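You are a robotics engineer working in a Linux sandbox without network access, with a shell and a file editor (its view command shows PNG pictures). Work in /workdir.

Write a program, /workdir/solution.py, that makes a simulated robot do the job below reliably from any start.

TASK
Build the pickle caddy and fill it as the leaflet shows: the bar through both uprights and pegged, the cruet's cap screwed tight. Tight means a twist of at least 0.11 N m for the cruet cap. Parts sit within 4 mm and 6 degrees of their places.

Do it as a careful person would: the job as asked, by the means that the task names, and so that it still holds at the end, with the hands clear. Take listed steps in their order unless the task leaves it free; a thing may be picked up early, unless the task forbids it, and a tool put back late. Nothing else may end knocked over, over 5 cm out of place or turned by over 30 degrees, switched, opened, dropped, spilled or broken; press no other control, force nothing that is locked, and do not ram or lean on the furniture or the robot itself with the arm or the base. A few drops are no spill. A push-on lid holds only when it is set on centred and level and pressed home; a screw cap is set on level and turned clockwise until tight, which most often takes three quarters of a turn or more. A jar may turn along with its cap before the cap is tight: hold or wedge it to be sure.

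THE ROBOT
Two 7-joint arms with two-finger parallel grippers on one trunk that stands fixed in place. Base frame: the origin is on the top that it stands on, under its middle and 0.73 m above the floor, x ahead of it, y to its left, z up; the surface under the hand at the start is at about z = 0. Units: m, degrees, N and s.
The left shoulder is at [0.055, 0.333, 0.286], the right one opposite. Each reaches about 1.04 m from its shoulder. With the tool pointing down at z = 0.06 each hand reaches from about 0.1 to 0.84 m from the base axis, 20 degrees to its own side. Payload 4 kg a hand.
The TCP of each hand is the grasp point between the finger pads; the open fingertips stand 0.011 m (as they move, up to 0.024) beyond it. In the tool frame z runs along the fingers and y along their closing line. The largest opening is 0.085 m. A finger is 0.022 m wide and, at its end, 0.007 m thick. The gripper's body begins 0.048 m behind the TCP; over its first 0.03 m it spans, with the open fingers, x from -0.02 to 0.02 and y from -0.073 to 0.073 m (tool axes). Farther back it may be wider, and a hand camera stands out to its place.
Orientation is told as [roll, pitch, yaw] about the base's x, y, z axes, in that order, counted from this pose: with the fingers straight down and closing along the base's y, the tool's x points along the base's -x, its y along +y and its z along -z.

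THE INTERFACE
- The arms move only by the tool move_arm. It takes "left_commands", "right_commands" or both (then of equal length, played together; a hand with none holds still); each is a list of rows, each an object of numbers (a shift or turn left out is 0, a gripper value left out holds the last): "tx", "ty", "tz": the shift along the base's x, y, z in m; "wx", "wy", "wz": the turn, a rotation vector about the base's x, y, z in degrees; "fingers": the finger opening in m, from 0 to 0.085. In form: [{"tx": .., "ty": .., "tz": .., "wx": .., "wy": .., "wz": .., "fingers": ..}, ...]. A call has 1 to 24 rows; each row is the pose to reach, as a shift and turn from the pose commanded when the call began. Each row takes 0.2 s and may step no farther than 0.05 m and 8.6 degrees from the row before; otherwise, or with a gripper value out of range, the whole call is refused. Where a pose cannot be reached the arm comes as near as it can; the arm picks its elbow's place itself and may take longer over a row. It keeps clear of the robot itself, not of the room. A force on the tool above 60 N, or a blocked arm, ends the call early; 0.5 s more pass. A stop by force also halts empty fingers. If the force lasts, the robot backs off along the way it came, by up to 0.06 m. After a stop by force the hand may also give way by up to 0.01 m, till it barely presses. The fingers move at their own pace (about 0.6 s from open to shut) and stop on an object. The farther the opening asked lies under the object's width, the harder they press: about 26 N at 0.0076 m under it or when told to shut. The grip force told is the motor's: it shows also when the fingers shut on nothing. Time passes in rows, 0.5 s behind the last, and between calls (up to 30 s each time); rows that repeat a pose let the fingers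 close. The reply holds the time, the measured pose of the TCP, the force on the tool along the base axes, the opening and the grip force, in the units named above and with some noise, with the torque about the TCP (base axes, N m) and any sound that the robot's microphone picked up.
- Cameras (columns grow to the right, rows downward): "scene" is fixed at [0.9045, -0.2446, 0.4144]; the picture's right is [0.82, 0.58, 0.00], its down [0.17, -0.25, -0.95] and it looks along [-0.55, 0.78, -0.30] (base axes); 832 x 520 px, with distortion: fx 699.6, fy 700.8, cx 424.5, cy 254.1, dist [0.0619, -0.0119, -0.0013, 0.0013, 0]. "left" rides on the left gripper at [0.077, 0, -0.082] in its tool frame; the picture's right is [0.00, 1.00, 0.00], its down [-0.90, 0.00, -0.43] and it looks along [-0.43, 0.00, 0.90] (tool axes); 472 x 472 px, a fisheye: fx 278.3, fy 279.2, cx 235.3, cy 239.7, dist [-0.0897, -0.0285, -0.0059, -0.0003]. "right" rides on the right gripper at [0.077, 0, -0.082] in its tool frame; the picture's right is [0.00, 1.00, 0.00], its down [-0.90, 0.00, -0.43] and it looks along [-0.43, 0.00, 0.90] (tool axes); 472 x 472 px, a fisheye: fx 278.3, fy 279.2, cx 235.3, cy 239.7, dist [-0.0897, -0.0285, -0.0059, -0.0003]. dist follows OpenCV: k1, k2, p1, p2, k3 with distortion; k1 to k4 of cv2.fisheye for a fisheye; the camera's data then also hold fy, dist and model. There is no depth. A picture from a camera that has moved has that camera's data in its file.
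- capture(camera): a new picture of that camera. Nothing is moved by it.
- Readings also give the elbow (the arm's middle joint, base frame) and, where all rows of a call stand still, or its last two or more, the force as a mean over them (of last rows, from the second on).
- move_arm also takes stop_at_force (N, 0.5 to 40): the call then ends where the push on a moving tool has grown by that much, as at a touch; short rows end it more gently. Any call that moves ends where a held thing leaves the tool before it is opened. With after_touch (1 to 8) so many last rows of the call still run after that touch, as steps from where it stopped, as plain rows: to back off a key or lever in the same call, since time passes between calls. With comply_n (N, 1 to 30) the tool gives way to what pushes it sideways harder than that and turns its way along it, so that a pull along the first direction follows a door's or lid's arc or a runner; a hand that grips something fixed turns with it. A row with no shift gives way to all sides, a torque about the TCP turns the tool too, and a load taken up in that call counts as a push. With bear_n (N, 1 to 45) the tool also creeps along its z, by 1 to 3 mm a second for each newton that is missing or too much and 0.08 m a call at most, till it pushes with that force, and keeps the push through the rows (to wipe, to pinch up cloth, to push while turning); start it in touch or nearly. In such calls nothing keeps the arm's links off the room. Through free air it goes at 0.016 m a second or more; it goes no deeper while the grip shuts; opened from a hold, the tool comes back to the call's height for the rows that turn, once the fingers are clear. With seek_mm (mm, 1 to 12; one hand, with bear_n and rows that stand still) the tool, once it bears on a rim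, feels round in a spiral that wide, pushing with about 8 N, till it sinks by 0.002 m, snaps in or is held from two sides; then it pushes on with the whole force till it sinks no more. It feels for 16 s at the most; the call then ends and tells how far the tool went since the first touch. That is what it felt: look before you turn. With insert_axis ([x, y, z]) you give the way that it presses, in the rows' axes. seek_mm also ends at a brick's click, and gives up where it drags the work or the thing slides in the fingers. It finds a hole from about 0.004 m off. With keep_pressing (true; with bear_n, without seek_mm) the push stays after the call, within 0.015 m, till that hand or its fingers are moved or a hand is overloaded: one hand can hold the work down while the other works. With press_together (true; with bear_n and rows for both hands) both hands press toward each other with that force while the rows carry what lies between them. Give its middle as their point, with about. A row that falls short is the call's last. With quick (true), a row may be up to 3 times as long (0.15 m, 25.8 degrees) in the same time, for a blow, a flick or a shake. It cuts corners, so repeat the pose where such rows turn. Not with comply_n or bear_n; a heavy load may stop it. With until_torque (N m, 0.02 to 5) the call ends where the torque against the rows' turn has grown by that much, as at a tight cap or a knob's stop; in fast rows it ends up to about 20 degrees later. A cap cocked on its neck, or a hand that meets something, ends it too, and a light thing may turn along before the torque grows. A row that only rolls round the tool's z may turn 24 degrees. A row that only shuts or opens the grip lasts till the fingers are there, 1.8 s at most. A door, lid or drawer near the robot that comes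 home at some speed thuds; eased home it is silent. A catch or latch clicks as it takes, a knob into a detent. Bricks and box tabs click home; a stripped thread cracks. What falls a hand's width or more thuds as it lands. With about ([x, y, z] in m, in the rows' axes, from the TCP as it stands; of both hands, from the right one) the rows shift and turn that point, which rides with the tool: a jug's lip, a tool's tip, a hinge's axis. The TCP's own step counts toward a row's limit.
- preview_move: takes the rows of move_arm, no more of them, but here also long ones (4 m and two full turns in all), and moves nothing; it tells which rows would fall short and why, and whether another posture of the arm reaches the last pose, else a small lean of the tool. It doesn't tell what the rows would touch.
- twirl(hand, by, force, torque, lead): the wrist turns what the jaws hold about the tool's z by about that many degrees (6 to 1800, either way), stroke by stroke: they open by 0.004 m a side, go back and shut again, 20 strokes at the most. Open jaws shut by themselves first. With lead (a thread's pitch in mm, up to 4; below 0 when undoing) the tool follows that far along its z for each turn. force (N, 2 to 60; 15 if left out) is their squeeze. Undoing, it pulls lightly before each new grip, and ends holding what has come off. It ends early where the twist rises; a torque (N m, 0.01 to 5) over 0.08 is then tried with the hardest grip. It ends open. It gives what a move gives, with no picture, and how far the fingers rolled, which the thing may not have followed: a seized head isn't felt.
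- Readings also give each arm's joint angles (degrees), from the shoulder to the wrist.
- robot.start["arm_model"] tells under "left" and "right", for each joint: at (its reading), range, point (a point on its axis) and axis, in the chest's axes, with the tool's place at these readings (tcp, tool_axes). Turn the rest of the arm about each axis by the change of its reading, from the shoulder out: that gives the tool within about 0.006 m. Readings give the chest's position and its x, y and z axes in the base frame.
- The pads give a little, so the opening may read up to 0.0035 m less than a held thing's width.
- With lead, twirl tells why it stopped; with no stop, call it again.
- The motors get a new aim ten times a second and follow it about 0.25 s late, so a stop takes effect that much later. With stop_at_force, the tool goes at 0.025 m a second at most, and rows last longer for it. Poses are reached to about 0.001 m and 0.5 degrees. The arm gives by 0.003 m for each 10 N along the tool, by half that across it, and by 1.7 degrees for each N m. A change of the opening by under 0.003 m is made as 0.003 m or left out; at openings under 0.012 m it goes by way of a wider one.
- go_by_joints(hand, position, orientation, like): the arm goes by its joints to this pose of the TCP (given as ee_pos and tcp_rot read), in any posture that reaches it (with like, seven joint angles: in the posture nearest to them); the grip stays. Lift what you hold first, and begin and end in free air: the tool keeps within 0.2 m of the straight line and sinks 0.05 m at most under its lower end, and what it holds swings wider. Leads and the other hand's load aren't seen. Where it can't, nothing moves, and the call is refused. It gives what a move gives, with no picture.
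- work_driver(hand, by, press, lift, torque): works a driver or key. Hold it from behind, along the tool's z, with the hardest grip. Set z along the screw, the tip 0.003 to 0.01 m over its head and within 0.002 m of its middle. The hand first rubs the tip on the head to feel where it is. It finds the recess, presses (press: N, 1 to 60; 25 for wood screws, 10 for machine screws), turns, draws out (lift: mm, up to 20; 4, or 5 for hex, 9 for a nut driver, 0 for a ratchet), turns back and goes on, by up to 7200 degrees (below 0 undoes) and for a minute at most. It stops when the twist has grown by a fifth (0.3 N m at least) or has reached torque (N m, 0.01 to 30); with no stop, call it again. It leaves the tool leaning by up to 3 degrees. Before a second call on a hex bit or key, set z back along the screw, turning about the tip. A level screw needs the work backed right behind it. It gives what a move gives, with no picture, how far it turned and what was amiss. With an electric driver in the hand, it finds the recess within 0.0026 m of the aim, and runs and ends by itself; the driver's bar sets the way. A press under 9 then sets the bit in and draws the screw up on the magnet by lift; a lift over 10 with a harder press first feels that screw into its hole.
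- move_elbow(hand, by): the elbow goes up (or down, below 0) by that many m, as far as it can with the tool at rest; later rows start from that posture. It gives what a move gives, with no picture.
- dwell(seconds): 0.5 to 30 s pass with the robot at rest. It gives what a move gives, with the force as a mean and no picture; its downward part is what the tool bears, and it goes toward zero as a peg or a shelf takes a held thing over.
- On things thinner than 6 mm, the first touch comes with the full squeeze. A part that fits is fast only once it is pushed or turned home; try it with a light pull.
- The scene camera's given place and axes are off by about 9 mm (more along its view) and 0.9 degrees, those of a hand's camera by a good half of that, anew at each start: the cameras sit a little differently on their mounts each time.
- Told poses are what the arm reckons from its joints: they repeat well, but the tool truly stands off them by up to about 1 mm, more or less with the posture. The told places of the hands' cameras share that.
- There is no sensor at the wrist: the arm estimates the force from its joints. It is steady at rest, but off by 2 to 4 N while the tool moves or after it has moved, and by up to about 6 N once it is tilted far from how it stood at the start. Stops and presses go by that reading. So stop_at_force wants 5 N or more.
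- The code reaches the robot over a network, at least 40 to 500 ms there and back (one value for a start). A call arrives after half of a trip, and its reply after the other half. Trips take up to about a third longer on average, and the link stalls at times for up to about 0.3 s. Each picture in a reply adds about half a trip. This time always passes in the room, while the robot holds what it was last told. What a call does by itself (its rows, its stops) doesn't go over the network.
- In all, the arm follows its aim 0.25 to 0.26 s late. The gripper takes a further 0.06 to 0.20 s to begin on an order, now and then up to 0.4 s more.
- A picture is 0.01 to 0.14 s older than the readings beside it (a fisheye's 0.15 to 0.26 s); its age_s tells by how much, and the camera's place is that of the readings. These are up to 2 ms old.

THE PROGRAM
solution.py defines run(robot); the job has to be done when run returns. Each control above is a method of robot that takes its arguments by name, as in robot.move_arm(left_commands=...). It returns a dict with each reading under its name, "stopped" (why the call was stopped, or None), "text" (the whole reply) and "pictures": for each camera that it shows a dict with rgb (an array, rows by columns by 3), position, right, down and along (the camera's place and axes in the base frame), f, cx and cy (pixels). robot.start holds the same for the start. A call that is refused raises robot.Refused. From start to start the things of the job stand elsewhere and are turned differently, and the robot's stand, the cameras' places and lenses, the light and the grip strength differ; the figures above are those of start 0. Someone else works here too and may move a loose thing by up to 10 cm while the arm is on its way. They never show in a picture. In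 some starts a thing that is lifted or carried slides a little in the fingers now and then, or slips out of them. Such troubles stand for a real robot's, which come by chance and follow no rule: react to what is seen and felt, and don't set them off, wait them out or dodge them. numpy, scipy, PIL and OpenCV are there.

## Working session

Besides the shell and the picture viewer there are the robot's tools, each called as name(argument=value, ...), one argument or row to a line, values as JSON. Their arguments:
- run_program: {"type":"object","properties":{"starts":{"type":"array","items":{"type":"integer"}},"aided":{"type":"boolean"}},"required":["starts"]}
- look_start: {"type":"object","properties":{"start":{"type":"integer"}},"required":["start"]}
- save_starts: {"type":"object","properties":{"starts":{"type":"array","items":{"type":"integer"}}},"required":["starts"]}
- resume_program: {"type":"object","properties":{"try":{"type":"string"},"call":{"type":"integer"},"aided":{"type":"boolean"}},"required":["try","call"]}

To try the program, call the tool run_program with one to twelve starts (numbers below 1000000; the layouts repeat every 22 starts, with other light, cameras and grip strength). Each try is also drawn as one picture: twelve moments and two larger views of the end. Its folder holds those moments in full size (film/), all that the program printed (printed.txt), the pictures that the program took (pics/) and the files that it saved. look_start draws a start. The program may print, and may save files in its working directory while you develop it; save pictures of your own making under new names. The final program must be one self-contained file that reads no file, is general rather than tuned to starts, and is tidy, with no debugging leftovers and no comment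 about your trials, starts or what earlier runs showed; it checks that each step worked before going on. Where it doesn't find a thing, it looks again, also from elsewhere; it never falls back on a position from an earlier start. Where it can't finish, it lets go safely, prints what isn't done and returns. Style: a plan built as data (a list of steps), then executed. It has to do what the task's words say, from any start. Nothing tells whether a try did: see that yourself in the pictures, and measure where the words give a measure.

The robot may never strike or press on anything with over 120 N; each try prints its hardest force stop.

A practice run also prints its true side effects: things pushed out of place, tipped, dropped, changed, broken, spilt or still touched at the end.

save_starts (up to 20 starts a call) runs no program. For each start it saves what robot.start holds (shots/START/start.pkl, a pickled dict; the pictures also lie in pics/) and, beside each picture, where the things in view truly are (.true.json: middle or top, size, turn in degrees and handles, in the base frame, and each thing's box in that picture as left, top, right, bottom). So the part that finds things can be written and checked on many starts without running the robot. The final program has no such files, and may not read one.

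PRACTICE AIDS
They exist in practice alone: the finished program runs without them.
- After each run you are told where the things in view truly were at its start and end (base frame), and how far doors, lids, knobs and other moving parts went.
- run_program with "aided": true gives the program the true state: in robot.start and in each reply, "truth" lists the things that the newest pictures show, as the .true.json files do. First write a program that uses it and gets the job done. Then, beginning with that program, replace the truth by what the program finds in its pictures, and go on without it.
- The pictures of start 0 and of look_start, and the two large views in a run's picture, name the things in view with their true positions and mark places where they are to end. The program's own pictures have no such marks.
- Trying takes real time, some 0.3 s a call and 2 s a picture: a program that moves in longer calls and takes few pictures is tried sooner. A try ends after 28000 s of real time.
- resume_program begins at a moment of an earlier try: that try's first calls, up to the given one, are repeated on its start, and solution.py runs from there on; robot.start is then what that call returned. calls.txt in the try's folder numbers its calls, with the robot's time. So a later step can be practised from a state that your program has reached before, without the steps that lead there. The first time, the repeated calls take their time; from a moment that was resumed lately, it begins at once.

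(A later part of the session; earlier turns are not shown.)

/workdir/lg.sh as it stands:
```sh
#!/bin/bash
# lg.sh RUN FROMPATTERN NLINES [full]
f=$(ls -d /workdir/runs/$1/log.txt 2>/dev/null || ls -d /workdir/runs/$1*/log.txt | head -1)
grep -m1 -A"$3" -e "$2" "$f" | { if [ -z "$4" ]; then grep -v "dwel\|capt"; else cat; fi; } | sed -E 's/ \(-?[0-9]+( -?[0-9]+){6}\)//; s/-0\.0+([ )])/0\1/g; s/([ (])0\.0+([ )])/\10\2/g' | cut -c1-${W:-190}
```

```bash
cd /workdir; cat src/70_steps.py
```

```text
# ---------------------------------------------------------------- putting a part into its seat

HOVER = 8 * MM
NUDGES = np.array([(0, 0), (0, 0), (1.7, 0), (-1.7, 0), (0, 1.7), (0, -1.7), (3.4, 0), (-3.4, 0)]) * MM


@dataclass
class Step:
    """What is done with a part: its place (mm) on another part, how deep (mm) that lies, and the push home (N)."""
    action: callable
    part: str
    on: str
    place: tuple
    depth: float = 0.0
    push: float = 0.0

    def seat(self, worker):
        return worker.things[self.on].pose @ frame(np.multiply(self.place, MM))


def see_bar(worker, views, lengthwise):
    """Fits the bar, which lies loose in the windows and may have slid so far (mm) along them."""
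    bar = worker.things["bar"]
    belief = Belief(bar.pose, (lengthwise, 1, 0.01), (0.01, 0.01, 0.3), bar.pose[:3, :3])
    fit(bar, views, belief, worker.others(bar), (5, 3, 2, 2))
    worker.note_seat(bar)


def aim(worker, step):
    """After a fresh look: the tool's pose that has the load in its seat."""
    view = worker.look_at_base() if step.on in PARTS else worker.look()
    worker.check_load(view)
    if step.on == "bar":
        see_bar(worker, [view], 0.01)  # the peg hides the end of the bar, so only its sides tell
    return worker.tool_for(step.seat(worker))


def insert(worker, step):
    """Lowers the load into its seat; where it lands on the rim, it tries again a little to the side."""
    depth = step.depth * MM
    for ahead, aside in NUDGES:
        for _ in range(2):
            goal = aim(worker, step)
            offset = worker.arm.pose[:3, 3] - goal[:3, 3]
            if norm(offset[:2]) < 6 * MM and offset[2] > depth + 2 * MM:
                break
            worker.travel(shifted(goal, (depth + HOVER) * Z))
        goal = shifted(goal, ahead * np.cross(Z, goal[:3, 1]) + aside * goal[:3, 1])
        worker.move(shifted(goal, (depth + 3 * MM) * Z), 5 * MM, stop_at_force=TOUCH + 2)
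        worker.move(shifted(goal, -2 * MM * Z), 2 * MM, stop_at_force=TOUCH)
        deep_enough = max((depth - worker.slide) / 2, 3 * MM)
        if deep_enough < worker.arm.pose[2, 3] - goal[2, 3] < depth - 3 * MM:
            worker.move(shifted(goal, -2 * MM * Z), 2 * MM, stop_at_force=TOUCH)
        if worker.arm.pose[2, 3] - goal[2, 3] < deep_enough:
            return
        worker.move(shifted(goal, (depth + HOVER) * Z), 10 * MM)
    raise Trouble(f"the {step.part} did not go into its seat")


def lies_at(thing, pose):
    """Whether the thing is at the pose, or a little deeper, as a cap is that has been turned."""
    seated = thing.at(aligned(thing, pose))
    offset, angle = thing.centre - seated.centre, gap_between(seated.pose, thing.pose)[1]
    return norm(offset[:2]) < 3 * MM and -9 * MM < offset[2] < 3 * MM and angle < 5 * DEG


def is_seated(worker, step, views):
    """Whether the views show the part in its seat."""
    thing = worker.things[step.part]
    thing.pose = aligned(thing, step.seat(worker))
    seen = thing.at(thing.pose)
    score = fit(seen, views, Belief(thing.pose, (0.5, 0.5, 0.5), (0.5, 0.5, 0.5)), worker.others(thing))
    return score >= 0.33 and lies_at(seen, thing.pose)


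def check_seat(worker, step):
    """Makes sure that the part is in its seat; in doubt it looks from other sides."""
    thing = worker.things[step.part]
    worker.seats.pop(step.part, None)
    if not (is_seated(worker, step, [worker.look_at_base()]) or is_seated(worker, step, worker.look_at(thing))):
        raise Trouble(f"the {thing.name} does not sit in its seat")
    worker.note_seat(thing)


def bring(worker, step, views):
    worker.fetch(worker.things[step.part], views, step.seat(worker), step.depth * MM + SAG)
    insert(worker, step)
    if step.push:
        worker.press(step.push, [worker.arm.pose] * 4)
    worker.ease_off()
    worker.let_go()


def put_in(worker, step):
    """Puts the part into its seat. One that has fallen over is first stood in its rack again, if it has one."""
    views, rack = worker.inspect(step.part), f"rack of {step.part}"
    thing = worker.things[step.part]
    if lies_at(thing, step.seat(worker)):
        worker.note_seat(thing)
        return
    if rack in worker.things and tilt_of(thing.pose) > 45 * DEG:
        bring(worker, Step(bring, step.part, rack, (0, 0, 0), depth=16), views)
        views = worker.inspect(step.part)
    bring(worker, step, views)
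    check_seat(worker, step)


# ---------------------------------------------------------------- screwing the cap on

THREAD_LENGTH, THREAD_PITCH = 6.5 * MM, 3 * MM
CAP_GRIP = Grip((0, 0, 9), 5, 32)
TIGHT = 0.125
WEDGES = np.radians([9, 12, 12, 12, 12, 12, 12, 12])


def wedged(worker, tool, wedge):
    """The pose of a tool that holds the cap, once it has leant the cruet outward in its well by that angle."""
    return turned(tool, turn(-wedge * worker.base.pose[:3, 0]), worker.things["cruet"].pose[:3, 3] + 9 * MM * Z)


def free_stroke(worker, cap_pose):
    """The tool's pose on the cap from which it can turn farthest clockwise, and how far."""
    def cost_of(tool):
        return strain(tool) if gaps(hand_points(tool, 42 * MM), others).min() > 3 * MM else np.inf

    others = [thing for thing in worker.things.values() if thing.name not in ("cap", "cruet")]
    step, tools = 5, [frame(cap_pose[:3, 3]) @ CAP_GRIP.tool(-spin, 0) for spin in range(0, 360, 5)]
    costs = [max(cost_of(tool), cost_of(wedged(worker, tool, WEDGES.max()))) for tool in tools]
    offers = [(np.roll(costs, -first)[:count + 1].max() - count / 2, first, count)
              for first in range(len(tools)) for count in range(6, 19)]
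    cost, first, count = min(offers)
    if cost == np.inf:
        raise Trouble("there is no room to turn the cap")
    return tools[first], count * step * DEG


def turn_cap(worker, start, angle, push, wedge=0.0):
    """One stroke: takes the cap, bears on it and turns it clockwise; gives the twist that it bore at the end.

    Bearing down keeps the cruet from turning along, and leaning it by the wedge jams it in its well.
    """
    arm, cap = worker.arm, worker.things["cap"]

    def grasp():
        return frame(carry(cap.pose, CAP_GRIP.tool(0, 0)[:3, 3]), start[:3, :3])

    worker.move(grasp(), 10 * MM)
    if not worker.see_base([worker.look()]):
        worker.find_base()
        worker.travel(backed(grasp(), 35 * MM))
    worker.move(grasp(), 10 * MM)
    worker.close_on(cap, CAP_GRIP)
    worker.note_seat(cap)
    worker.move(shifted(wedged(worker, arm.pose, wedge), -0.3 * MM * push * Z))
    worker.press(push, [arm.pose] * 2 + line(arm.pose, arm.pose @ frame(rotation=turn(angle * Z))))
    loaded = arm.torque[2]
    worker.ease_off()
    twist = loaded - arm.torque[2]
    if wedge:
        worker.move(wedged(worker, arm.pose, -wedge))
    worker.let_go(0)
    return twist


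def screw_on(worker, step):
    """Sets the cap on, runs it down its thread, and tightens it till three strokes have met the full twist."""
    def risen(rise):
        return replace(step, place=np.add(step.place, max(rise, 0) / MM * Z))

    def note_cap(rise):
        worker.things[step.part].pose = risen(rise).seat(worker)
        worker.note_seat(worker.things[step.part])

    def known_rise():
        return worker.things[step.part].pose[2, 3] - step.seat(worker)[2, 3]

    if step.part in worker.seats:
        check_seat(worker, risen(known_rise()))
    else:
        put_in(worker, replace(risen(THREAD_LENGTH), push=TOUCH))
    rise, twists = known_rise(), []
    start, angle = free_stroke(worker, step.seat(worker))
    worker.travel(backed(start, 40 * MM), 42 * MM)
    while rise > 0.7 * MM:
        turn_cap(worker, start, angle, 9)
        rise -= THREAD_PITCH * angle / (2 * np.pi)
        note_cap(rise)
    for wedge in WEDGES:
        twists.append(turn_cap(worker, start, min(angle, 45 * DEG), step.push, wedge))
        note_cap(0)
        if sum(twist >= TIGHT for twist in twists) == 3:
            break
    worker.move(backed(worker.arm.pose, APPROACH), 15 * MM)
    check_seat(worker, step)
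    if max(twists) < TIGHT:
        print("not done: the cap is screwed down, but was not felt to be tight")


# ---------------------------------------------------------------- threading the bar

BAR_END, OUTER_FACE, INNER_FACE = 125 * MM, 93 * MM, 83 * MM
BALANCED = BAR_END - SLOT_X * MM
BAR_GRIP = Grip((24, 0, 0), 5, 16, (180,))
HALF_TURN = frame(rotation=turn(np.pi * Z))
WINDOW_NUDGES = np.array([(0, 0), (0, 1.5), (0, -1.5), (1.5, 0), (-1.5, 0), (0, 3), (0, -3), (1.5, 1.5), (-1.5, -1.5),
                          (-1.5, 1.5), (1.5, -1.5), (0, 4.5), (0, -4.5)]) * MM


def window_line(worker, direction):
    """The pose midway between the two windows whose x runs through them, about in that direction."""
    middle = worker.base.pose @ frame((6 + WINDOW_Z) * MM * Z)
    return middle if middle[:3, 0] @ direction > 0 else middle @ HALF_TURN


def bar_with_tip_at(worker, direction, tip):
    return window_line(worker, direction) @ frame((tip - BAR_END) * X)


def tip_place(worker, direction):
    """How far along the line of the windows the bar's leading end is."""
    return local(window_line(worker, direction), worker.things["bar"].centre)[0] + BAR_END


def enter_window(worker, direction, face):
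    """Pushes the bar's tip into the window in that face; where it butts, it tries again a little off."""
    for aside, up in WINDOW_NUDGES:
        view = worker.look()
        worker.see_base([view])
        worker.check_load(view)
        pivot = window_line(worker, direction) @ frame((face - 2 * SLOT_X * MM) * X)
        nudge = swing(pivot[:3, 0], pivot[:3, :3] @ (2 * SLOT_X * MM, aside, up))
        bars = [bar_with_tip_at(worker, direction, face + depth * MM) for depth in (-6, -3, 16)]
        before, near, within = (worker.tool_for(turned(bar, nudge, pivot[:3, 3])) for bar in bars)
        worker.move(before, 10 * MM)
        worker.move(near)
        worker.move(within, 2 * MM, stop_at_force=6)
        worker.see_base([worker.look()])
        if tip_place(worker, direction) > face + 12.5 * MM:
            worker.note_seat(worker.load)
            return True
        worker.move(shifted(worker.arm.pose, -14 * MM * pivot[:3, 0]), 4 * MM)
    return False


def slide_bar(worker, direction, tip):
    """Slides the bar along the windows till its tip is there."""
    for _ in range(3):
        goal = worker.tool_for(bar_with_tip_at(worker, direction, tip))
        worker.move(goal, 5 * MM, stop_at_force=9)
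        worker.see_base([worker.look()])
        if abs(tip_place(worker, direction) - tip) < 1.2 * MM:
            return


def rest_bar(worker):
    """Leaves the bar lying on the sills."""
    bar = worker.load
    worker.move(shifted(worker.arm.pose, -0.5 * MM * Z))
    worker.note_seat(bar)
    worker.let_go()


def ways_to_thread(worker, pose):
    """The ways to bring the bar from that pose to a window: the hold, the bar's pose for it and the direction."""
    bar, ways = worker.things["bar"], []
    others = worker.others(bar)
    for lying, direction in itertools.product((pose, pose @ HALF_TURN), np.outer((1, -1), worker.base.pose[:3, 0])):
        entry = bar_with_tip_at(worker, direction, -OUTER_FACE - 8 * MM)
        room = gaps(carry(entry @ frame(-10 * MM * X), BAR.skin), others).min()
        hold = room > 8 * MM and find_hold(bar.at(lying), [entry], others, [BAR_GRIP], worker.failed_takes, 32)
        if hold and strain(shifted(hold.leave, 135 * MM * direction)) < np.inf:
            ways.append((hold, lying, direction))
    return sorted(ways, key=lambda way: way[0].cost)


def start_bar(worker):
    """Takes the bar from the table and pushes it through the first window till it balances there."""
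    for _ in range(3):
        views, bar = worker.inspect("bar"), worker.things["bar"]
        ways = ways_to_thread(worker, bar.pose)
        if ways:
            break
        worker.set_right(bar, views, lambda pose: ways_to_thread(worker, pose))
    else:
        raise Trouble("there is no way to bring the bar to a window")
    hold, bar.pose, direction = ways[0]
    worker.take(bar, hold, views)
    worker.carry_to(hold.leave)
    worker.look_at_base()
    worker.travel(worker.tool_for(bar_with_tip_at(worker, direction, -OUTER_FACE - 8 * MM)))
    if not enter_window(worker, direction, -OUTER_FACE):
        raise Trouble("the bar does not go into the first window")
    slide_bar(worker, direction, BALANCED)
    rest_bar(worker)


def find_resting_bar(worker):
    """Fits the bar in the windows, where it may have tipped either way and slid along; gives the views."""
    bar = worker.things["bar"]
    views = worker.look_at(bar)
    worker.see_base(views)
    windows, others = aligned(bar, window_line(worker, X)), worker.others(bar)

    def trial(slid, pitch):
        along, leeway = local(windows, bar.centre)[0] + slid * MM, 2 if pitch else 0.01
        sill, resting = carry(windows, np.sign(along) * SLOT_X * MM * X), windows @ frame((along, 0, -0.5 * MM))
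        seen = bar.at(turned(resting, turn(pitch * DEG * resting[:3, 1]), sill))
        belief = Belief(seen.pose, (3, 0.2, 0.01), (0.01, leeway, 3), seen.pose[:3, :3], sill)
        score = fit(seen, views, belief, others, (9, 6, 4, 2.5, 2))
        return score - 0.03 * leeway - 0.1 * bool(slid) - 0.15 * wrong_marks(seen, views, others), seen.pose

    score, pose = best(trial(slid, pitch) for slid in range(-42, 43, 7) for pitch in (0, -5, 5))
    if score < 0.35:
        del worker.seats["bar"]
        raise Trouble("the bar is no longer in the window")
    bar.pose = pose
    worker.note_seat(bar)
    return views


def centre_bar(worker, views):
    """Takes the bar between the uprights and slides it on through the second window to the middle."""
    bar = worker.things["bar"]
    direction = worker.base.centre - bar.centre
    direction, goal = window_line(worker, direction)[:3, 0], aligned(bar, window_line(worker, direction))
    along = local(bar.pose, (bar.centre + goal[:3, 3]) / 2)[0] / MM
    grips = [Grip((along, 0, 0), 5, 16, (0,)), Grip((-along, 0, 0), 5, 16, (180,))]
    hold = find_hold(bar, [goal], worker.others(bar), grips, worker.failed_takes, 20)
    if not hold:
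        raise Trouble("the bar cannot be reached between the uprights")
    worker.take(bar, hold, views)
    worker.note_seat(bar)
    through = tip_place(worker, direction) > OUTER_FACE
    if not through:
        worker.move(worker.tool_for(bar_with_tip_at(worker, direction, tip_place(worker, direction))), 3 * MM)
        slide_bar(worker, direction, INNER_FACE - 8 * MM)
        through = enter_window(worker, direction, INNER_FACE)
    slide_bar(worker, direction, BAR_END if through else BALANCED)
    rest_bar(worker)


def thread_bar(worker, step):
    if step.part not in worker.seats:
        start_bar(worker)
    for _ in range(5):
        views, bar, seat = find_resting_bar(worker), worker.things[step.part], step.seat(worker)
        if norm(bar.centre - seat[:3, 3]) < 2 * MM:
            bar.pose = aligned(bar.at(seat), bar.pose)
            worker.note_seat(bar)
            return
        centre_bar(worker, views)
    raise Trouble("the bar does not come to the middle")


def put_peg_in(worker, step):
    """Looks closely at the end of the bar, which has to stand out far enough, and puts the peg into the hole there."""
    for _ in range(3):
        views = worker.look_at(Thing("peg", PEG, pose=step.seat(worker)))
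        worker.see_base(views)
        see_bar(worker, views, 3)
        if abs(worker.seats["bar"][0, 3]) < 2.8 * MM:
            break
        centre_bar(worker, views)
    put_in(worker, step)


# ---------------------------------------------------------------- the job, in the leaflet's order

PLAN = [
    Step(put_in, "upright 1", "base", (-SLOT_X, 0, 6), depth=18, push=14),
    Step(put_in, "upright 2", "base", (SLOT_X, 0, 6), depth=18, push=14),
    Step(put_in, "white crock", "base", (*WELLS["white crock"][:2], 6), depth=18, push=10),
    Step(put_in, "blue crock", "base", (*WELLS["blue crock"][:2], 6), depth=18, push=10),
    Step(put_in, "white lid", "white crock", (0, 0, 46), depth=6, push=30),
    Step(put_in, "blue lid", "blue crock", (0, 0, 46), depth=6, push=30),
    Step(put_in, "cruet", "base", (*WELLS["cruet"][:2], 6), depth=18, push=10),
    Step(screw_on, "cap", "cruet", (0, 0, 62), depth=5.5, push=13),
    Step(put_in, "shaker", "base", (*WELLS["shaker"][:2], 6), depth=18, push=10),
    Step(thread_bar, "bar", "base", (0, 0, 130)),
    Step(put_peg_in, "peg 1", "bar", (-PEG_X, 0, -14), depth=22),
    Step(put_peg_in, "peg 2", "bar", (PEG_X, 0, -14), depth=22),
]


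def carry_out(worker, step, tries=8):
    """Does one step, starting it afresh after a trouble; tells whether it is done."""
    worker.failed_takes.clear()
    for attempt in range(tries):
        try:
            if attempt:
                worker.recover()
            worker.find_strays()
            step.action(worker, step)
            return True
        except (Trouble, worker.robot.Refused) as trouble:
            print(f"{step.part}: {trouble}")
    return False


def review(worker):
    """Looks the caddy over; gives the steps whose parts have left their seats. A part vouches for what it sits on."""
    views, undone, vouched = worker.find_base(), [], {step.on for step in PLAN}
    for step in (step for step in PLAN if step.part not in vouched):
        if not (is_seated(worker, step, views) or is_seated(worker, step, worker.look_at(worker.things[step.part]))):
            del worker.seats[step.part]
            undone.append(step)
    return undone


def run(robot):
    worker, to_do = Worker(robot), list(PLAN)
    try:
        worker.survey()
        for _ in range(2):
            while to_do and carry_out(worker, to_do[0]):
                to_do.pop(0)
            if to_do:
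                break
            to_do = review(worker)
            if not to_do:
                break
    except (Trouble, robot.Refused) as trouble:
        print(trouble)
    worker.withdraw()
    print("not done: " + ", ".join(step.part for step in to_do) if to_do else "the caddy is built and filled")
```

```bash
cd /workdir; cat src/58_hand.py src/50_arm.py src/20_parts.py; cat dev/load.py dev/mkres.py dev/mkwedge.py
```

```text
# ---------------------------------------------------------------- a hand and its load

TOUCH = 7
SAG = 22 * MM  # the room that is left under a load, as it may slide down in the fingers


def aligned(thing, target):
    """The target pose, spun as far as the thing's symmetry allows toward how it is turned now."""
    if thing.solid.round:
        return frame(target[:3, 3], swing(thing.pose[:3, 2], target[:3, 2]) @ thing.pose[:3, :3])
    return min((target @ frame(rotation=turn(spin * Z)) for spin in (0, np.pi)),
               key=lambda pose: gap_between(pose, thing.pose)[1])


class Hand:
    """An arm that moves among known things, and the load that it holds."""

    def __init__(self, robot, side):
        self.arm, self.things, self.seats = Arm(robot, side), {}, {}
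        self.load = self.grip = self.in_hand = self.as_taken = self.taken_from = None

    @property
    def slide(self):
        """How far the load has slid down in the fingers."""
        return (self.arm.pose @ (self.as_taken - self.in_hand))[2, 3]

    def others(self, thing):
        return [other for other in self.things.values() if other is not thing]

    def follow(self):
        """Keeps the load's pose up with the hand, and notices when it has slipped out."""
        if self.load is None:
            return
        self.load.pose = self.arm.pose @ self.in_hand
        if self.arm.opening < (self.grip.width - 5) * MM:
            self.load.pose = landed(self.load, self.others(self.load))
            name, self.load = self.load.name, None
            raise Trouble(f"the {name} slipped out of the fingers")

    def move(self, goal, step=45 * MM, **options):
        """Goes straight to the goal; tells whether nothing stopped the hand."""
        finished = self.arm.move(goal, step, **options)
        self.follow()
        return finished

    def travel(self, goal, opening=None):
        """Goes to the goal over whatever is in the way."""
        for _ in range(2):
            body = [hand_points(frame(), width) for width in {self.arm.opening, opening or self.arm.opening}]
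            if self.load:
                load = carry(self.in_hand, self.load.solid.skin)
                body += [load, load - SAG * self.arm.pose[2, :3], load - SAG * goal[2, :3]]
            self.arm.play(rows_through(route(self.arm.pose, goal, np.vstack(body), self.others(self.load))), opening)
            self.follow()
            distance, angle = gap_between(self.arm.pose, goal)
            if distance < 4 * MM and angle < 3 * DEG:
                return
            if self.arm.stopped or norm(self.arm.force) > 12:
                break
        raise Trouble("the hand did not get to its goal")

    def tool_for(self, target):
        """The tool's pose that has the load at the target."""
        return aligned(self.load, target) @ inverse(self.in_hand)

    def come_down(self, thing, tool):
        """Goes the last bit of the way to that pose on the thing, feeling for what may be in the way."""
        self.move(backed(tool, 0.8 * APPROACH))
        self.move(tool, 5 * MM, stop_at_force=TOUCH + 1)
        if gap_between(self.arm.pose, tool)[0] > 3.5 * MM:
            raise Trouble(f"the hand was held up on its way to the {thing.name}")

    def close_on(self, thing, grip):
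        self.arm.set_opening((grip.width - 8) * MM)
        if not -4.5 < self.arm.opening / MM - grip.width < 2.5:
            self.arm.set_opening(grip.opening)
            raise Trouble(f"the fingers did not close on the {thing.name} as they should")
        self.load, self.grip, self.taken_from = thing, grip, thing.pose
        self.in_hand = self.as_taken = inverse(self.arm.pose) @ thing.pose
        self.seats.pop(thing.name, None)

    def carry_to(self, tool):
        """Draws the load gently up and out of what it stands in, and brings it to that pose of the tool."""
        self.move(shifted(self.arm.pose, 24 * MM * Z), 6 * MM)
        self.travel(tool)

    def let_go(self, retreat=APPROACH):
        self.load = None
        self.arm.set_opening((self.grip.width + 9) * MM)
        goal = backed(self.arm.pose, retreat)
        if retreat and not self.move(goal, 15 * MM):
            self.move(goal, 15 * MM)

    def put_down(self, goal):
        """Lowers the load from just above the goal till it touches, and leaves it there."""
        self.move(shifted(self.tool_for(goal), 20 * MM * Z), 10 * MM)
        self.move(shifted(self.tool_for(goal), -(6 * MM + self.slide) * Z), 2 * MM, stop_at_force=TOUCH)
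        self.let_go()

    def press(self, force, poses):
        """Plays the poses while the tool bears down with that force."""
        self.arm.play(poses, bear_n=force, insert_axis=[0.0, 0.0, -1.0])
        self.follow()

    def ease_off(self):
        """Takes the push off the tool."""
        for _ in range(3):
            if self.arm.force[2] > 3.5:
                self.move(shifted(self.arm.pose, 0.3 * MM * self.arm.force[2] * Z))

    def recover(self):
        """Puts back whatever the hand still holds, and lifts the hand clear."""
        if not self.load:
            self.move(backed(self.arm.pose, 30 * MM), 15 * MM)
        elif self.load.name in self.seats:
            self.let_go()
        else:
            self.move(shifted(self.arm.pose, (25 * MM + self.slide) * Z), 8 * MM)
            self.travel(shifted(self.taken_from @ inverse(self.in_hand), 25 * MM * Z))
            self.put_down(self.taken_from)

    def withdraw(self):
        """Leaves the hand empty and clear of the work."""
        try:
            self.recover()
        except Trouble:
            if self.load:
                self.move(shifted(self.arm.pose, -self.load.centre[2] * Z), 3 * MM, stop_at_force=TOUCH)
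                self.let_go()
        self.move(shifted(self.arm.pose, max(0.28 - self.arm.pose[2, 3], 0) * Z), 25 * MM)
# ---------------------------------------------------------------- moving an arm

POINTING_DOWN = np.diag([-1.0, 1.0, -1.0])
SHUT, WIDE_OPEN = 1 * MM, 85 * MM


def tool_axes(yaw, lean=(0, 0, 0)):
    return turn(lean) @ turn(yaw * Z) @ POINTING_DOWN


def backed(tool, distance):
    return shifted(tool, -distance * tool[:3, 2])


def mirrored(pose):
    mirror = np.diag([1, -1, 1, 1])
    return mirror @ pose @ mirror


def gap_between(a, b):
    """The distance and the angle between two poses."""
    return norm(b[:3, 3] - a[:3, 3]), norm(turn_vector(b[:3, :3] @ a[:3, :3].T))


def line(start, end, step=45 * MM, angle=8 * DEG):
    """Poses along the straight way from start (left out) to end."""
    distance, rotation = gap_between(start, end)
    count = max(1, int(np.ceil(max(distance / step, rotation / angle))))
    shift, spin = end[:3, 3] - start[:3, 3], turn_vector(end[:3, :3] @ start[:3, :3].T)
    return [frame(start[:3, 3] + shift * k / count, turn(spin * k / count) @ start[:3, :3])
            for k in range(1, count + 1)]


def rows_through(poses, step=45 * MM, angle=8 * DEG):
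    """Evenly paced poses along a chain of poses, the first left out; they halt at its sharp corners."""
    rows, passed = [poses[0]], []
    for pose in (pose for a, b in zip(poses, poses[1:]) for pose in line(a, b, step / 6, angle / 6)):
        distance, rotation = gap_between(rows[-1], pose)
        chord = unit(pose[:3, 3] - rows[-1][:3, 3])
        cut = max((norm(np.cross(chord, other[:3, 3] - rows[-1][:3, 3])) for other in passed), default=0)
        if distance > step or rotation > angle or cut > 3 * MM:
            rows.append(passed[-1])
            passed = []
        passed.append(pose)
    rows.append(poses[-1])
    paced = []
    for before, row, after in zip(rows, rows[1:], rows[2:]):
        arriving, leaving = row[:3, 3] - before[:3, 3], after[:3, 3] - row[:3, 3]
        sharp = norm(arriving) > 15 * MM and angle_between(arriving, leaving) > 40 * DEG
        paced += [row, row] if sharp else [row]
    return paced + line(rows[-2], rows[-1], 0.4 * step)


class Arm:
    """The readings and the moves of one arm. The right one is told as seen in a mirror, where it is a left one."""

    def __init__(self, robot, side):
        self.robot, self.side = robot, side
        self.signs = np.ones(6) if side == "left" else np.array([1, -1, 1, -1, 1, -1])
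        self.note(robot.start)

    def note(self, reply):
        def read(name):
            return np.array(reply[f"{self.side}_{name}"], float)

        shift, spin = np.split(self.signs, 2)
        rotation = Rotation.from_euler("xyz", spin * read("tcp_rot"), degrees=True).as_matrix()
        self.pose = frame(shift * read("ee_pos"), rotation @ POINTING_DOWN)
        self.force, self.torque = shift * read("wrist_force"), spin * read("torque")
        self.opening, self.stopped = float(read("opening")), reply["stopped"]

    def _commands(self, poses, opening):
        rows = []
        for pose in poses:
            step = np.r_[pose[:3, 3] - self.pose[:3, 3], turn_vector(pose[:3, :3] @ self.pose[:3, :3].T) / DEG]
            rows.append(dict(zip(("tx", "ty", "tz", "wx", "wy", "wz"), map(float, self.signs * step))))
            if opening is not None:
                rows[-1]["fingers"] = float(np.clip(opening, 0, WIDE_OPEN))
        return {f"{self.side}_commands": rows}

    def play(self, poses, opening=None, **options):
        """Plays the poses as rows; tells whether all of them ran."""
        while poses:
            rows, poses = poses[:24], poses[24:]
            self.note(self.robot.move_arm(**self._commands(rows, opening), **options))
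            if self.stopped:
                return False
            if poses:
                poses = line(self.pose, poses[0]) + poses[1:]
        return True

    def move(self, pose, step=45 * MM, opening=None, **options):
        return self.play(line(self.pose, pose, step), opening, **options)

    def set_opening(self, opening):
        self.play([self.pose], opening)

    def take_posture(self, pose, joints):
        """Goes to the pose by the joints, in the posture nearest to these angles."""
        angles = Rotation.from_matrix(pose[:3, :3] @ POINTING_DOWN).as_euler("xyz", degrees=True)
        position, orientation = np.split(self.signs * np.r_[pose[:3, 3], angles], 2)
        self.note(self.robot.go_by_joints(hand=self.side, position=position.tolist(), orientation=orientation.tolist(),
                                          like=joints))

    def raise_elbow(self):
        self.note(self.robot.move_elbow(hand=self.side, by=0.1))

    def rest(self, seconds=0.5):
        self.note(self.robot.dwell(seconds=seconds))
# ---------------------------------------------------------------- the parts (sizes in mm)

BOARD_TOP = 12 * MM
WELLS = {"cruet": (-36, 36, 23.7, 6), "shaker": (36, 36, 17.7, 6),
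         "white crock": (-36, -35, 28.7, 6), "blue crock": (36, -35, 28.7, 6)}
SLOT_X, PEG_X, WINDOW_Z = 88, 100, 124.5

BASE = Blocks([(-105, 105, -75, 75, 0, 24)],
              [(x - 5.3, x + 5.3, -18.3, 18.3, 6, 30) for x in (-SLOT_X, SLOT_X)], list(WELLS.values()))
UPRIGHT = Blocks([(-5, 5, -28, 28, 18, 146), (-5, 5, -18, 18, 0, 18)],
                 [(-9, 9, -8.5, 8.5, WINDOW_Z - 8.5, WINDOW_Z + 8.5)])
PEG = Blocks([(-3.5, 3.5, -12, 12, 22, 52), (-3.5, 3.5, -3.5, 3.5, 0, 22)])
BAR = Blocks([(-122, 122, -8, 8, -8, 8), (-125, 125, -6.3, 6.3, -6.3, 6.3)],
             [(x - 4.1, x + 4.1, -4.1, 4.1, -12, 12) for x in (-PEG_X, PEG_X)])
UNDER_BAR = Blocks([(-125, 125, -8, 8, -140, 0)])
CROCK = Lathe([(0, 0), (28, 0), (28, 52), (24.5, 52), (24.5, 30), (0, 30)])
LID = Lathe([(0, 0), (24.5, 0), (24.5, 6), (28, 7.3), (28, 8.5), (14, 12), (7.8, 12), (7.8, 22), (6.2, 26), (0, 26)])
CRUET = Lathe([(0, 0), (23, 0), (23, 50), (14, 60), (10.6, 60), (10.6, 74), (8, 74), (8, 73), (0, 73)])
CAP = Lathe([(0, 12), (12, 12), (12, 0), (16, 0), (16, 14), (14, 17), (9, 19), (3.5, 20), (2.5, 28), (0, 28)])
SHAKER = Lathe([(0, 0), (17, 0), (17, 49.5), (17.3, 49.5), (17.3, 52.5), (17, 52.5), (17, 78), (13, 78),
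                (13, 80), (0, 80)])
TABLE = Blocks([(-3000, 0, -1500, 1500, -30, 0)], outlined=False)
BOARD = Blocks([(-150, 150, -360, 360, 0, 12)])
LEAFLET = Blocks([(-328, 0, -210, 210, -2, 0)])
LEAFLET_SLOPE = 54 * DEG
LEAFLET_STAND = Blocks([(-328, 0, -210, 210, -190, 0)])
COLUMN = Lathe([(0, 0), (50, 0), (50, 330), (0, 330)])
RACKS = {UPRIGHT: Blocks([(-11, 11, -24, 24, 0, 16)], [(-5.5, 5.5, -18.5, 18.5, -9, 30)]),
         PEG: Blocks([(-9, 9, -9, 9, 0, 18)], [(-4, 4, -4, 4, -9, 30)])}

# Spots whose paint tells which way round a part lies: the point, the way it faces, and the paint.
MARKS = {SHAKER: [((x, y, z), facing, paint) for x, y in ((9, 0), (-9, 0), (0, 9), (0, -9), (0, 0))
                  for z, facing, paint in ((80, Z, "red"), (0, -Z, "yellow dark"))],
         BAR: [(x * X + 8 * facing, facing, paint) for x in (-PEG_X, PEG_X)
               for facing, paint in ((Z, "dark"), (-Z, "dark"), (Y, "teak"), (-Y, "teak"))]}


@dataclass(eq=False)
class Thing:
    """Something in the room, with the pose at which it is believed to be."""
    name: str
    solid: Solid
    paint: str = None
    pose: np.ndarray = None

    @property
    def centre(self):
        return carry(self.pose, self.solid.middle)

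    @property
    def skin(self):
        return carry(self.pose, self.solid.skin)

    def distance(self, points):
        return self.solid.distance(local(self.pose, points))

    def at(self, pose):
        return Thing(self.name, self.solid, self.paint, pose)


PARTS = {"base": (BASE, "wood"), "upright 1": (UPRIGHT, "wood"), "upright 2": (UPRIGHT, "wood"),
         "bar": (BAR, "teak"), "shaker": (SHAKER, "yellow red"), "cruet": (CRUET, "brown"),
         "blue crock": (CROCK, "blue red"), "blue lid": (LID, "blue"),
         "white crock": (CROCK, "cream white"), "white lid": (LID, "white"),
         "peg 1": (PEG, "red"), "peg 2": (PEG, "red"), "cap": (CAP, "red")}


# ---------------------------------------------------------------- the hand (tool axes, mm)

CAMERA_PLACE = np.array([77, 0, -82]) * MM


def fingertip(opening):
    """How far the fingertips stand beyond the TCP."""
    return np.sqrt((57 * MM) ** 2 - (opening / 2 - 4.9 * MM) ** 2) - 32.3 * MM


def hand_boxes(opening):
    """The hand as boxes: first the two pads and the two fingers, then links, body, cameras and wrist."""
    half, tip = opening / 2 / MM, fingertip(opening) / MM
    knuckle_y, knuckle_z = np.interp(half, (0, 25, 42.5), (63, 69, 69)), np.interp(half, (0, 42.5), (-63, -92))
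    one_side = [(-11, 11, half, half + 7, tip - 38, tip), (-11, 11, half + 7, half + 13, tip - 38, tip - 5),
                (-15, 15, half + 1, half + 20, tip - 45, tip - 36), (-15, 15, half + 1, half + 33, tip - 54, tip - 42)]
    for t in (0.17, 0.5, 0.83):
        z = tip - 50 + t * (knuckle_z - tip + 50)
        outer = half + 33 + min(1, t + 0.17) * (knuckle_y - half - 33)
        inner = max(0, half + 1 - (t + 0.17) * half * 1.1)
        one_side.append((-19, 19, inner, max(outer, half + 33), z - 9, z + 9))
    both = [b for x0, x1, y0, y1, z0, z1 in one_side for b in ((x0, x1, y0, y1, z0, z1), (x0, x1, -y1, -y0, z0, z1))]
    return both + [(-17, 17, -30, 30, -100, -48), (-36, 36, -38, 38, -165, -98), (-56, -30, -20, 20, -122, -82),
                   (62, 98, -14, 14, -118, -82), (35, 76, -46, 46, -168, -130), (-44, 44, -44, 44, -250, -165),
                   (-60, 60, -60, 60, -370, -250)]


import glob,pickle,sys,json,time,os
sys.path.insert(0,'/workdir/dev')
from v import sheet,grid
exec(''.join(open(f).read() for f in sorted(glob.glob('/workdir/src/[0-9]*.py'))))
def tool_of(r,side='left'):
    return frame(r[side+'_ee_pos'],Rotation.from_euler('xyz',r[side+'_tcp_rot'],degrees=True).as_matrix()@np.diag([-1.,1,-1]))
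TN={'caddy base':'base','white pickle crock':'white crock','blue pickle crock':'blue crock','soy cruet':'cruet','chilli shaker':'shaker','caddy upright':'upright','locking peg':'peg','carrying bar':'bar','white crock lid':'white lid','blue crock lid':'blue lid','cruet cap':'cap','pickle caddy leaflet':'leaflet','black board':'board'}
def truths(lists):
    T={}
    for L in lists:
        for t in L or []:
            if t['name'] in TN: T[(TN[t['name']],round(t['centre'][1],1) if TN[t['name']] in('upright','peg') else 0)]=t
    out={}
    for (n,_),t in sorted(T.items()):
        if n in('upright','peg'): n=n+(' 2' if n+' 1' in out else ' 1')
        out[n]=t
    return out
def true_thing(n,t):
    s,p=PARTS[n]; R=turn(Z*t['yaw']*DEG)
    return Thing(n,s,p,frame(np.array(t['centre'])-R@s.middle,R))
def survey_data(s):
    d=pickle.load(open(glob.glob(f'/workdir/runs/007_start{s}/log.pkl')[0],'rb')); m=Mount()
    V=[View(l['pic'],tool_of(l['read']),l['read']['left_opening'],m) for l in d['log']]
    return V,m,truths([d['start']['truth']]+[l['truth'] for l in d['log']])
SURV=[1,2,3,4,6,7,9,10,11,12,13,17]
def draw(v,things,box=None,scale=4,others=True,focus=None):
    im=cv2.resize(v.rgb,None,fx=scale,fy=scale,interpolation=cv2.INTER_CUBIC)
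    for t in things:
        o=Outline(v,t,[x for x in things if x is not t] if others else [])
        if len(o):
            for p,r in zip(v.pixels(carry(t.pose,o.points)),o.rim): cv2.circle(im,tuple(np.rint((p+0.5)*scale-0.5).astype(int)),1,(0,255,0) if r else (0,255,255),-1)
    if box:
        c=v.pixels(things[0].centre if focus is None else focus)*scale; h=box*scale//2
        im=cv2.copyMakeBorder(im,2*h,2*h,2*h,2*h,0); c=np.clip(c,-h,472*scale+h).astype(int)+2*h
        im=im[c[1]-h:c[1]+h,c[0]-h:c[0]+h]
    return im
def calls(run):
    f=open(sorted(glob.glob(f'/workdir/runs/{run}*/calls.pkl'))[0],'rb'); out=[]
    while True:
        try: out.append(pickle.load(f))
        except Exception: return out
def run_views(run,m=None,cam='left'):
    m=m or Mount(); V={}; last=None
    for i,(n,kw,r) in enumerate(calls(run)):
        if isinstance(r,str): continue
        if 'left_ee_pos' in r: last=r
        if n=='capture' and kw['camera']==cam:
            V[i]=View(r['pictures'][cam],tool_of(last,cam),last[cam+'_opening'],m); V[i].truth=r.get('truth')
    return V,m
def states(run):
    f=open(sorted(glob.glob(f'/workdir/runs/{run}*/states.pkl'))[0],'rb'); out={}
    while True:
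        try: k,v=pickle.load(f); out[k]=v
        except EOFError: return out
def things_of(st):
    out={}
    for k,(n,p) in st['things'].items():
        so,pa=PARTS[n] if n in PARTS else ({'table':TABLE,'column':COLUMN,'board':BOARD,'leaflet':LEAFLET_STAND}.get(n) or RACKS[PARTS[k[8:]][0]],'black')
        out[k]=Thing(n,so,pa,np.array(p))
    return out
class Run:
    def __init__(s,run):
        s.C=calls(run); s.S=states(run); s.m=Mount(); s.caps=[i for i,c in enumerate(s.C) if c[0]=='capture']; s.m.offset=s.S[s.caps[-1]]['mount']
    def view(s,i):
        r=s.C[i][2]; last=s.C[i-1][2]; v=View(r['pictures']['left'],tool_of(last),last['left_opening'],s.m); v.truth=r.get('truth'); return v
    def things(s,i): return things_of(s.S[i])
    def after(s,i): return things_of(s.S[s.caps[min(s.caps.index(i)+1,len(s.caps)-1)]])
    def truth(s,i,t):
        c=[x for x in s.C[i][2].get('truth') or [] if TN.get(x['name'])==t.name.rstrip(' 12')]
        return min(c,key=lambda x:norm(t.centre-x['centre'])) if c else None
"""mkres.py RUN STEPNAME [laststep] [extra.py]: builds solution.py that goes on from that step of that run; prints the call number"""
import sys,pickle,glob,subprocess,numpy as np
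def states(run):
    f=open(sorted(glob.glob(f'/workdir/runs/{run}*/states.pkl'))[0],'rb'); out={}
    while True:
        try: k,v=pickle.load(f); out[k]=v
        except EOFError: return out
def plain(x):
    if isinstance(x,np.ndarray): return np.round(x,7).tolist()
    if isinstance(x,dict): return {k:plain(v) for k,v in x.items()}
    if isinstance(x,(tuple,list)): return tuple(plain(v) for v in x)
    if isinstance(x,np.generic): return x.item()
    return x
run,name=sys.argv[1:3]; last=sys.argv[3] if len(sys.argv)>3 else 'peg 2'
S=states(run); k=[k for k in S if isinstance(k,tuple) and k[1]==name][0]
open('/workdir/dev/_res.py','w').write(f'''
_ST={plain(S[k])!r}
def _main(robot):
    if robot.start['t']<1: return _run(robot)
    w=Worker(robot); _restore(w,_ST)
    if '_exp' in globals(): return _exp(w,robot)
    for step in PLAN:
        if step.part not in w.seats or step.part=={name!r}:
            if not carry_out(w,step): break
        if step.part=={last!r}: break
    if 'peg 2' in w.seats: print('review',[s.part for s in review(w)])
    w.withdraw()
''')
subprocess.run(['/workdir/build.sh','dev/trace.py','dev/_res.py']+sys.argv[4:]); print('call',k[2])
"""mkwedge.py RUN CAPTURE REL0 SEQ"""
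import sys,pickle,subprocess
sys.argv,a=sys.argv[:1],sys.argv[1:]
src=open('/workdir/dev/mkres.py').read().split('run,name=')[0]; exec(src)
S=states(a[0])
open('/workdir/dev/_res.py','w').write(f'''
_ST={plain(S[int(a[1])])!r}
_REL0={a[2]}
_SEQ={a[3]}
def _main(robot):
    if robot.start['t']<1: return _run(robot)
    w=Worker(robot); _restore(w,_ST); _exp(w,robot)
''')
subprocess.run(['/workdir/build.sh','dev/trace.py','dev/_res.py','dev/wedge.py'])
```

```bash
cd /workdir; W=220 ./lg.sh 038_start91 "TROUBLE|TAKE|DRAG|GET_HELP|SET_RIGHT|LOCATE.*peg|====" 45 | tail -45; cat dev/t36.py dev/t37.py dev/t38.py | head -120
```

```text
"""peg hold feasibility round the full caddy"""
from load import *
run=sys.argv[1]; R=Run(run); key=[k for k in R.S if isinstance(k,tuple) and k[1]=='peg 1'][0]; T=things_of(R.S[key])
w=Worker.__new__(Worker); w.things=T; w.failed_takes=[]; w.seats={}; w.load=None
peg=T['peg 1']; base=T['base']; rng=np.random.default_rng(1)
def can():
    return find_hold(peg,list(w.better_rests(peg))[:2],w.others(peg),GRIPS[PEG])
def chain():
    out=[]
    for k in range(4):
        if can(): return out+['ok']
        t0=time.time(); d=find_drag(peg,w.others(peg))
        if not d: return out+['--']
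        out.append('drag%s lean%.0f %.1fs'%(np.round(d[1][:2]*1e3),180-tilt_of(d[0])/DEG,time.time()-t0))
        peg.pose=propped(PEG,turn(heading(peg.pose[:3,2])*Z)@turn(90*DEG*Y),carry(peg.pose,PEG.skin.mean(axis=0))+d[1],w.others(peg))
    return out+['loop']
if run=='031_start62':
    peg.pose=R.things(563)['peg 1'].pose; print('actual',chain())
n=0; res=[]
while n<int(sys.argv[2]):
    spot=carry(base.pose,np.r_[rng.uniform(-1,1,2)*(0.150,0.120),0]); rot=turn(rng.uniform(0,6.28)*Z)@turn(90*DEG*Y)
    oth=w.others(peg); pose=settled(PEG,np.array([rot]),spot,oth)[0]; sk=carry(pose,PEG.skin); g=ground(sk,oth)
    if gaps(sk,[o for o in oth if o.solid not in (BOARD,BASE,TABLE)]).min()<0.5*MM: continue
    if ground(spot[None],oth)[0]<g.max(): continue
    peg.pose=pose; n+=1; s='%s head %d world %s'%(np.round(local(base.pose,peg.centre)*1e3),round(heading(base.pose[:3,:3].T@pose[:3,2])/DEG),np.round(peg.centre*1e3))
    c=chain(); res.append((len(c)-1,c[-1]))
    if c!=['ok']: print(s,c,flush=True)
print({k:res.count(k) for k in set(res)})
"""lying peg hold feasibility map in the open"""
from load import *
run=sys.argv[1]; R=Run(run); key=[k for k in R.S if isinstance(k,tuple) and k[1]=='peg 1'][0]; T=things_of(R.S[key])
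w=Worker.__new__(Worker); w.things=T; w.failed_takes=[]; w.seats={}; w.load=None
peg=T['peg 1']
for k,t in T.items(): print(k,np.round(t.pose[:3,3]*1e3),end='; ')
print()
for p in eval(sys.argv[2]):
    out=[]
    for h in range(0,360,30):
        peg.pose=settled(PEG,np.array([turn(h*DEG*Z)@turn(90*DEG*Y)]),np.array(p)*MM,w.others(peg))[0]
        rests=list(w.better_rests(peg))
        a=find_hold(peg,rests,w.others(peg),GRIPS[PEG])
        out.append('%d'%[r is a.goal for r in rests].index(True) if a else '--')
    print(p,' '.join('%3s'%o for o in out),flush=True)
"""coverage: random rests along the carry corridor; is there a hold (left/helper) or a drag?"""
from load import *
rng=np.random.default_rng(int(sys.argv[2])); runs=['031_start%d'%s for s in (56,62,65,66,67,68,69,70,71,72,73,74)]
SS={r:states(r) for r in runs}
for name in sys.argv[1].split(','):
    res=[]; t1=time.time()
    while len(res)<int(sys.argv[3]) and time.time()-t1<float(sys.argv[4]):
        run=runs[rng.integers(len(runs))]; S=SS[run]; key=[k for k in S if isinstance(k,tuple) and k[1]==name]
        if not key: continue
        T=things_of(S[key[0]]); w=Worker.__new__(Worker); w.things=T; w.failed_takes=[]; w.seats={}; w.load=None
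        th=T[name]; step=[s for s in PLAN if s.part==name][0]; goal=step.seat(w); u=rng.uniform()
        spot=u*th.centre+(1-u)*goal[:3,3]+rng.normal(0,0.04,3); spot[2]=0; oth=w.others(th)
        if spot[0]>T['table'].pose[0,3]-0.01: continue
        if th.solid.round:
            rs=round_rests(th.solid,spot,oth)
            if th.solid in (CROCK,CRUET): rs=[p for p in rs if tilt_of(p)<100*DEG]
            pose=rs[rng.integers(len(rs))]
            if tilt_of(pose)<4*DEG: pose=settled(th.solid,np.array([np.eye(3)]),spot,oth)[0]
        else:
            rot=turn(rng.uniform(0,6.28)*Z)@(np.eye(3) if th.solid is BAR else turn(90*DEG*Y)); pose=propped(th.solid,rot,spot,oth)
        sk=carry(pose,th.solid.skin)
        if gaps(sk,[o for o in oth if o.solid not in (BOARD,BASE,TABLE)]).min()<0.5*MM: continue
        if ground(spot[None],oth)[0]<ground(sk,oth).max()-13*MM: continue
        th.pose=pose; G=GRIPS[th.solid]
        def helper(sh):
            H={n:o.at(mirrored(o.pose)) for n,o in T.items()}; twin=H[name]
            return find_hold(twin,map(mirrored,w.better_rests(th,HELPER_REACH)),[o for o in H.values() if o is not twin],[replace(g,depth=g.depth-sh) for g in G])
        r='L' if find_hold(th,w.better_rests(th),oth,G) else 'R' if helper(0) or helper(2.5) else 'D' if find_drag(th,oth) else '--'
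        res.append(r)
        if r in('D','--'): print('  ',name,r,run[-2:],'world',np.round(th.centre*1e3),'base',np.round(local(T['base'].pose,th.centre)*1e3),'tilt %.0f head %.0f'%(tilt_of(pose)/DEG,heading(pose[:3,2])/DEG),flush=True)
    print(name,{k:res.count(k) for k in set(res)},flush=True)
```

```bash
cd /workdir; cat lg.sh; grep -n -E "TROUBLE|TAKE|DRAG|GET_HELP|SET_RIGHT|LOCATE|====" runs/038_start91/log.txt | tail -60 | cut -c1-220
```

```text
#!/bin/bash
# lg.sh RUN FROMPATTERN NLINES [full]
f=$(ls -d /workdir/runs/$1/log.txt 2>/dev/null || ls -d /workdir/runs/$1*/log.txt | head -1)
grep -m1 -A"$3" -e "$2" "$f" | { if [ -z "$4" ]; then grep -v "dwel\|capt"; else cat; fi; } | sed -E 's/ \(-?[0-9]+( -?[0-9]+){6}\)//; s/-0\.0+([ )])/0\1/g; s/([ (])0\.0+([ )])/\10\2/g' | cut -c1-${W:-190}
961:==== DONE peg 1 t1107
962:==== STEP peg 2 call 711 t1107
978:LOCATE 0.84 peg 2 (419.9 890.2 38.3) T0.7 err(-0.1 0.2 0.3) trueT0 yawerr-0.4 sc(85 84 19 17) cpu0
979:TAKE peg 2 cost2.6 grip[0, 0, 44] tilt1 roll57>-58
986:TAKE peg 2 (419.9 890.2 38.4) T0.5 err(-0.1 0.2 0.4) trueT0 yawerr-0.4 sc(89 84) cpu0
989:!!!! TROUBLE the peg 2 slipped out of the fingers
1007:LOCATE 0.74 peg 2 (474.3 758.4 14.9) T108.6 err(0.3 -0.6 0.9) trueT106 yawerr-15.5 sc(23 74 23 33 24 18) cpu1
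1014:LOCATE 0.85 peg 2 (474.2 758.6 14.6) T109.1 err(0.2 -0.4 0.6) trueT106 yawerr-4.4 sc(85 85 16 85 31) cpu0
1015:SET_RIGHT peg 2
1016:GET_HELP False peg 2 (474.2 758.6 14.6) T109.1 err(0.2 -0.4 0.6) trueT106 yawerr-4.4 sc() cpu1
1017:GET_HELP False peg 2 (474.2 758.6 14.6) T109.1 err(0.2 -0.4 0.6) trueT106 yawerr-4.4 sc() cpu1
1018:DRAG peg 2 (474.2 758.6 14.6) T109.1 err(0.2 -0.4 0.6) trueT106 yawerr-4.4
1025:DRAG True peg 2 (485.7 730.9 14.6) T109.1 err(11.7 -28.1 0.6) trueT106 yawerr-4.4 sc() cpu1
1032:LOCATE 0.75 peg 2 (485.2 735.4 10.7) T108.7 err(0.2 -0.6 0.7) trueT105 yawerr13.1 sc(70 69 14 75 22) cpu0
1033:SET_RIGHT peg 2
1034:TAKE peg 2 cost26.3 grip[0, 0, 38] tilt19 roll83>-66
1042:!!!! TROUBLE the fingers did not close on the peg 2 as they should
1060:LOCATE 0.71 peg 2 (488.9 740.7 6.2) T99.5 err(0.9 -0.3 2.2) trueT90 yawerr24.1 sc(25 24 19 71 26) cpu0
1061:SET_RIGHT peg 2
1062:GET_HELP False peg 2 (488.9 740.7 6.2) T99.5 err(0.9 -0.3 2.2) trueT90 yawerr24.1 sc() cpu0
1063:GET_HELP False peg 2 (488.9 740.7 6.2) T99.5 err(0.9 -0.3 2.2) trueT90 yawerr24.1 sc() cpu0
1064:DRAG peg 2 (488.9 740.7 6.2) T99.5 err(0.9 -0.3 2.2) trueT90 yawerr24.1
1065:DRAG False peg 2 (488.9 740.7 6.2) T99.5 err(0.9 -0.3 2.2) trueT90 yawerr24.1 sc() cpu0
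1066:!!!! TROUBLE the peg 2 cannot be reached
1084:LOCATE 0.73 peg 2 (488.1 740.6 3.9) T90.2 err(0.1 -0.4 -0.1) trueT90 yawerr-77.9 sc(72 71 14 73 25) cpu0
1085:SET_RIGHT peg 2
1086:GET_HELP False peg 2 (488.1 740.6 3.9) T90.2 err(0.1 -0.4 -0.1) trueT90 yawerr-77.9 sc() cpu0
1087:GET_HELP False peg 2 (488.1 740.6 3.9) T90.2 err(0.1 -0.4 -0.1) trueT90 yawerr-77.9 sc() cpu0
1088:DRAG peg 2 (488.1 740.6 3.9) T90.2 err(0.1 -0.4 -0.1) trueT90 yawerr-77.9
1089:DRAG False peg 2 (488.1 740.6 3.9) T90.2 err(0.1 -0.4 -0.1) trueT90 yawerr-77.9 sc() cpu0
1090:!!!! TROUBLE the peg 2 cannot be reached
1108:LOCATE 0.69 peg 2 (488.8 740.7 5.6) T96.6 err(0.8 -0.3 1.6) trueT90 yawerr17.9 sc(72 34 15 69 25) cpu0
1109:SET_RIGHT peg 2
1110:GET_HELP False peg 2 (488.8 740.7 5.6) T96.6 err(0.8 -0.3 1.6) trueT90 yawerr17.9 sc() cpu1
1111:GET_HELP False peg 2 (488.8 740.7 5.6) T96.6 err(0.8 -0.3 1.6) trueT90 yawerr17.9 sc() cpu1
1112:DRAG peg 2 (488.8 740.7 5.6) T96.6 err(0.8 -0.3 1.6) trueT90 yawerr17.9
1113:DRAG False peg 2 (488.8 740.7 5.6) T96.6 err(0.8 -0.3 1.6) trueT90 yawerr17.9 sc() cpu1
1114:!!!! TROUBLE the peg 2 cannot be reached
1132:LOCATE 0.75 peg 2 (488.0 740.6 3.6) T89.8 err(0.0 -0.4 -0.4) trueT90 yawerr31.2 sc(73 71 14 75 25) cpu0
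1133:SET_RIGHT peg 2
1134:GET_HELP False peg 2 (488.0 740.6 3.6) T89.8 err(0.0 -0.4 -0.4) trueT90 yawerr31.2 sc() cpu1
1135:GET_HELP False peg 2 (488.0 740.6 3.6) T89.8 err(0.0 -0.4 -0.4) trueT90 yawerr31.2 sc() cpu1
1136:DRAG peg 2 (488.0 740.6 3.6) T89.8 err(0.0 -0.4 -0.4) trueT90 yawerr31.2
1137:DRAG False peg 2 (488.0 740.6 3.6) T89.8 err(0.0 -0.4 -0.4) trueT90 yawerr31.2 sc() cpu0
1138:!!!! TROUBLE the peg 2 cannot be reached
1156:LOCATE 0.71 peg 2 (488.6 740.7 4.9) T97.3 err(0.6 -0.3 0.9) trueT90 yawerr26.0 sc(73 35 15 71 27) cpu0
1157:SET_RIGHT peg 2
1158:GET_HELP False peg 2 (488.6 740.7 4.9) T97.3 err(0.6 -0.3 0.9) trueT90 yawerr26.0 sc() cpu1
1159:GET_HELP False peg 2 (488.6 740.7 4.9) T97.3 err(0.6 -0.3 0.9) trueT90 yawerr26.0 sc() cpu1
1160:DRAG peg 2 (488.6 740.7 4.9) T97.3 err(0.6 -0.3 0.9) trueT90 yawerr26.0
1161:DRAG False peg 2 (488.6 740.7 4.9) T97.3 err(0.6 -0.3 0.9) trueT90 yawerr26.0 sc() cpu1
1162:!!!! TROUBLE the peg 2 cannot be reached
1180:LOCATE 0.74 peg 2 (488.2 740.5 3.7) T89.3 err(0.2 -0.5 -0.3) trueT90 yawerr3.7 sc(75 73 14 74 26) cpu0
1181:SET_RIGHT peg 2
1182:GET_HELP False peg 2 (488.2 740.5 3.7) T89.3 err(0.2 -0.5 -0.3) trueT90 yawerr3.7 sc() cpu1
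1183:GET_HELP False peg 2 (488.2 740.5 3.7) T89.3 err(0.2 -0.5 -0.3) trueT90 yawerr3.7 sc() cpu1
1184:DRAG peg 2 (488.2 740.5 3.7) T89.3 err(0.2 -0.5 -0.3) trueT90 yawerr3.7
1185:DRAG False peg 2 (488.2 740.5 3.7) T89.3 err(0.2 -0.5 -0.3) trueT90 yawerr3.7 sc() cpu0
1186:!!!! TROUBLE the peg 2 cannot be reached
1187:==== FAILED peg 2 t1461
```

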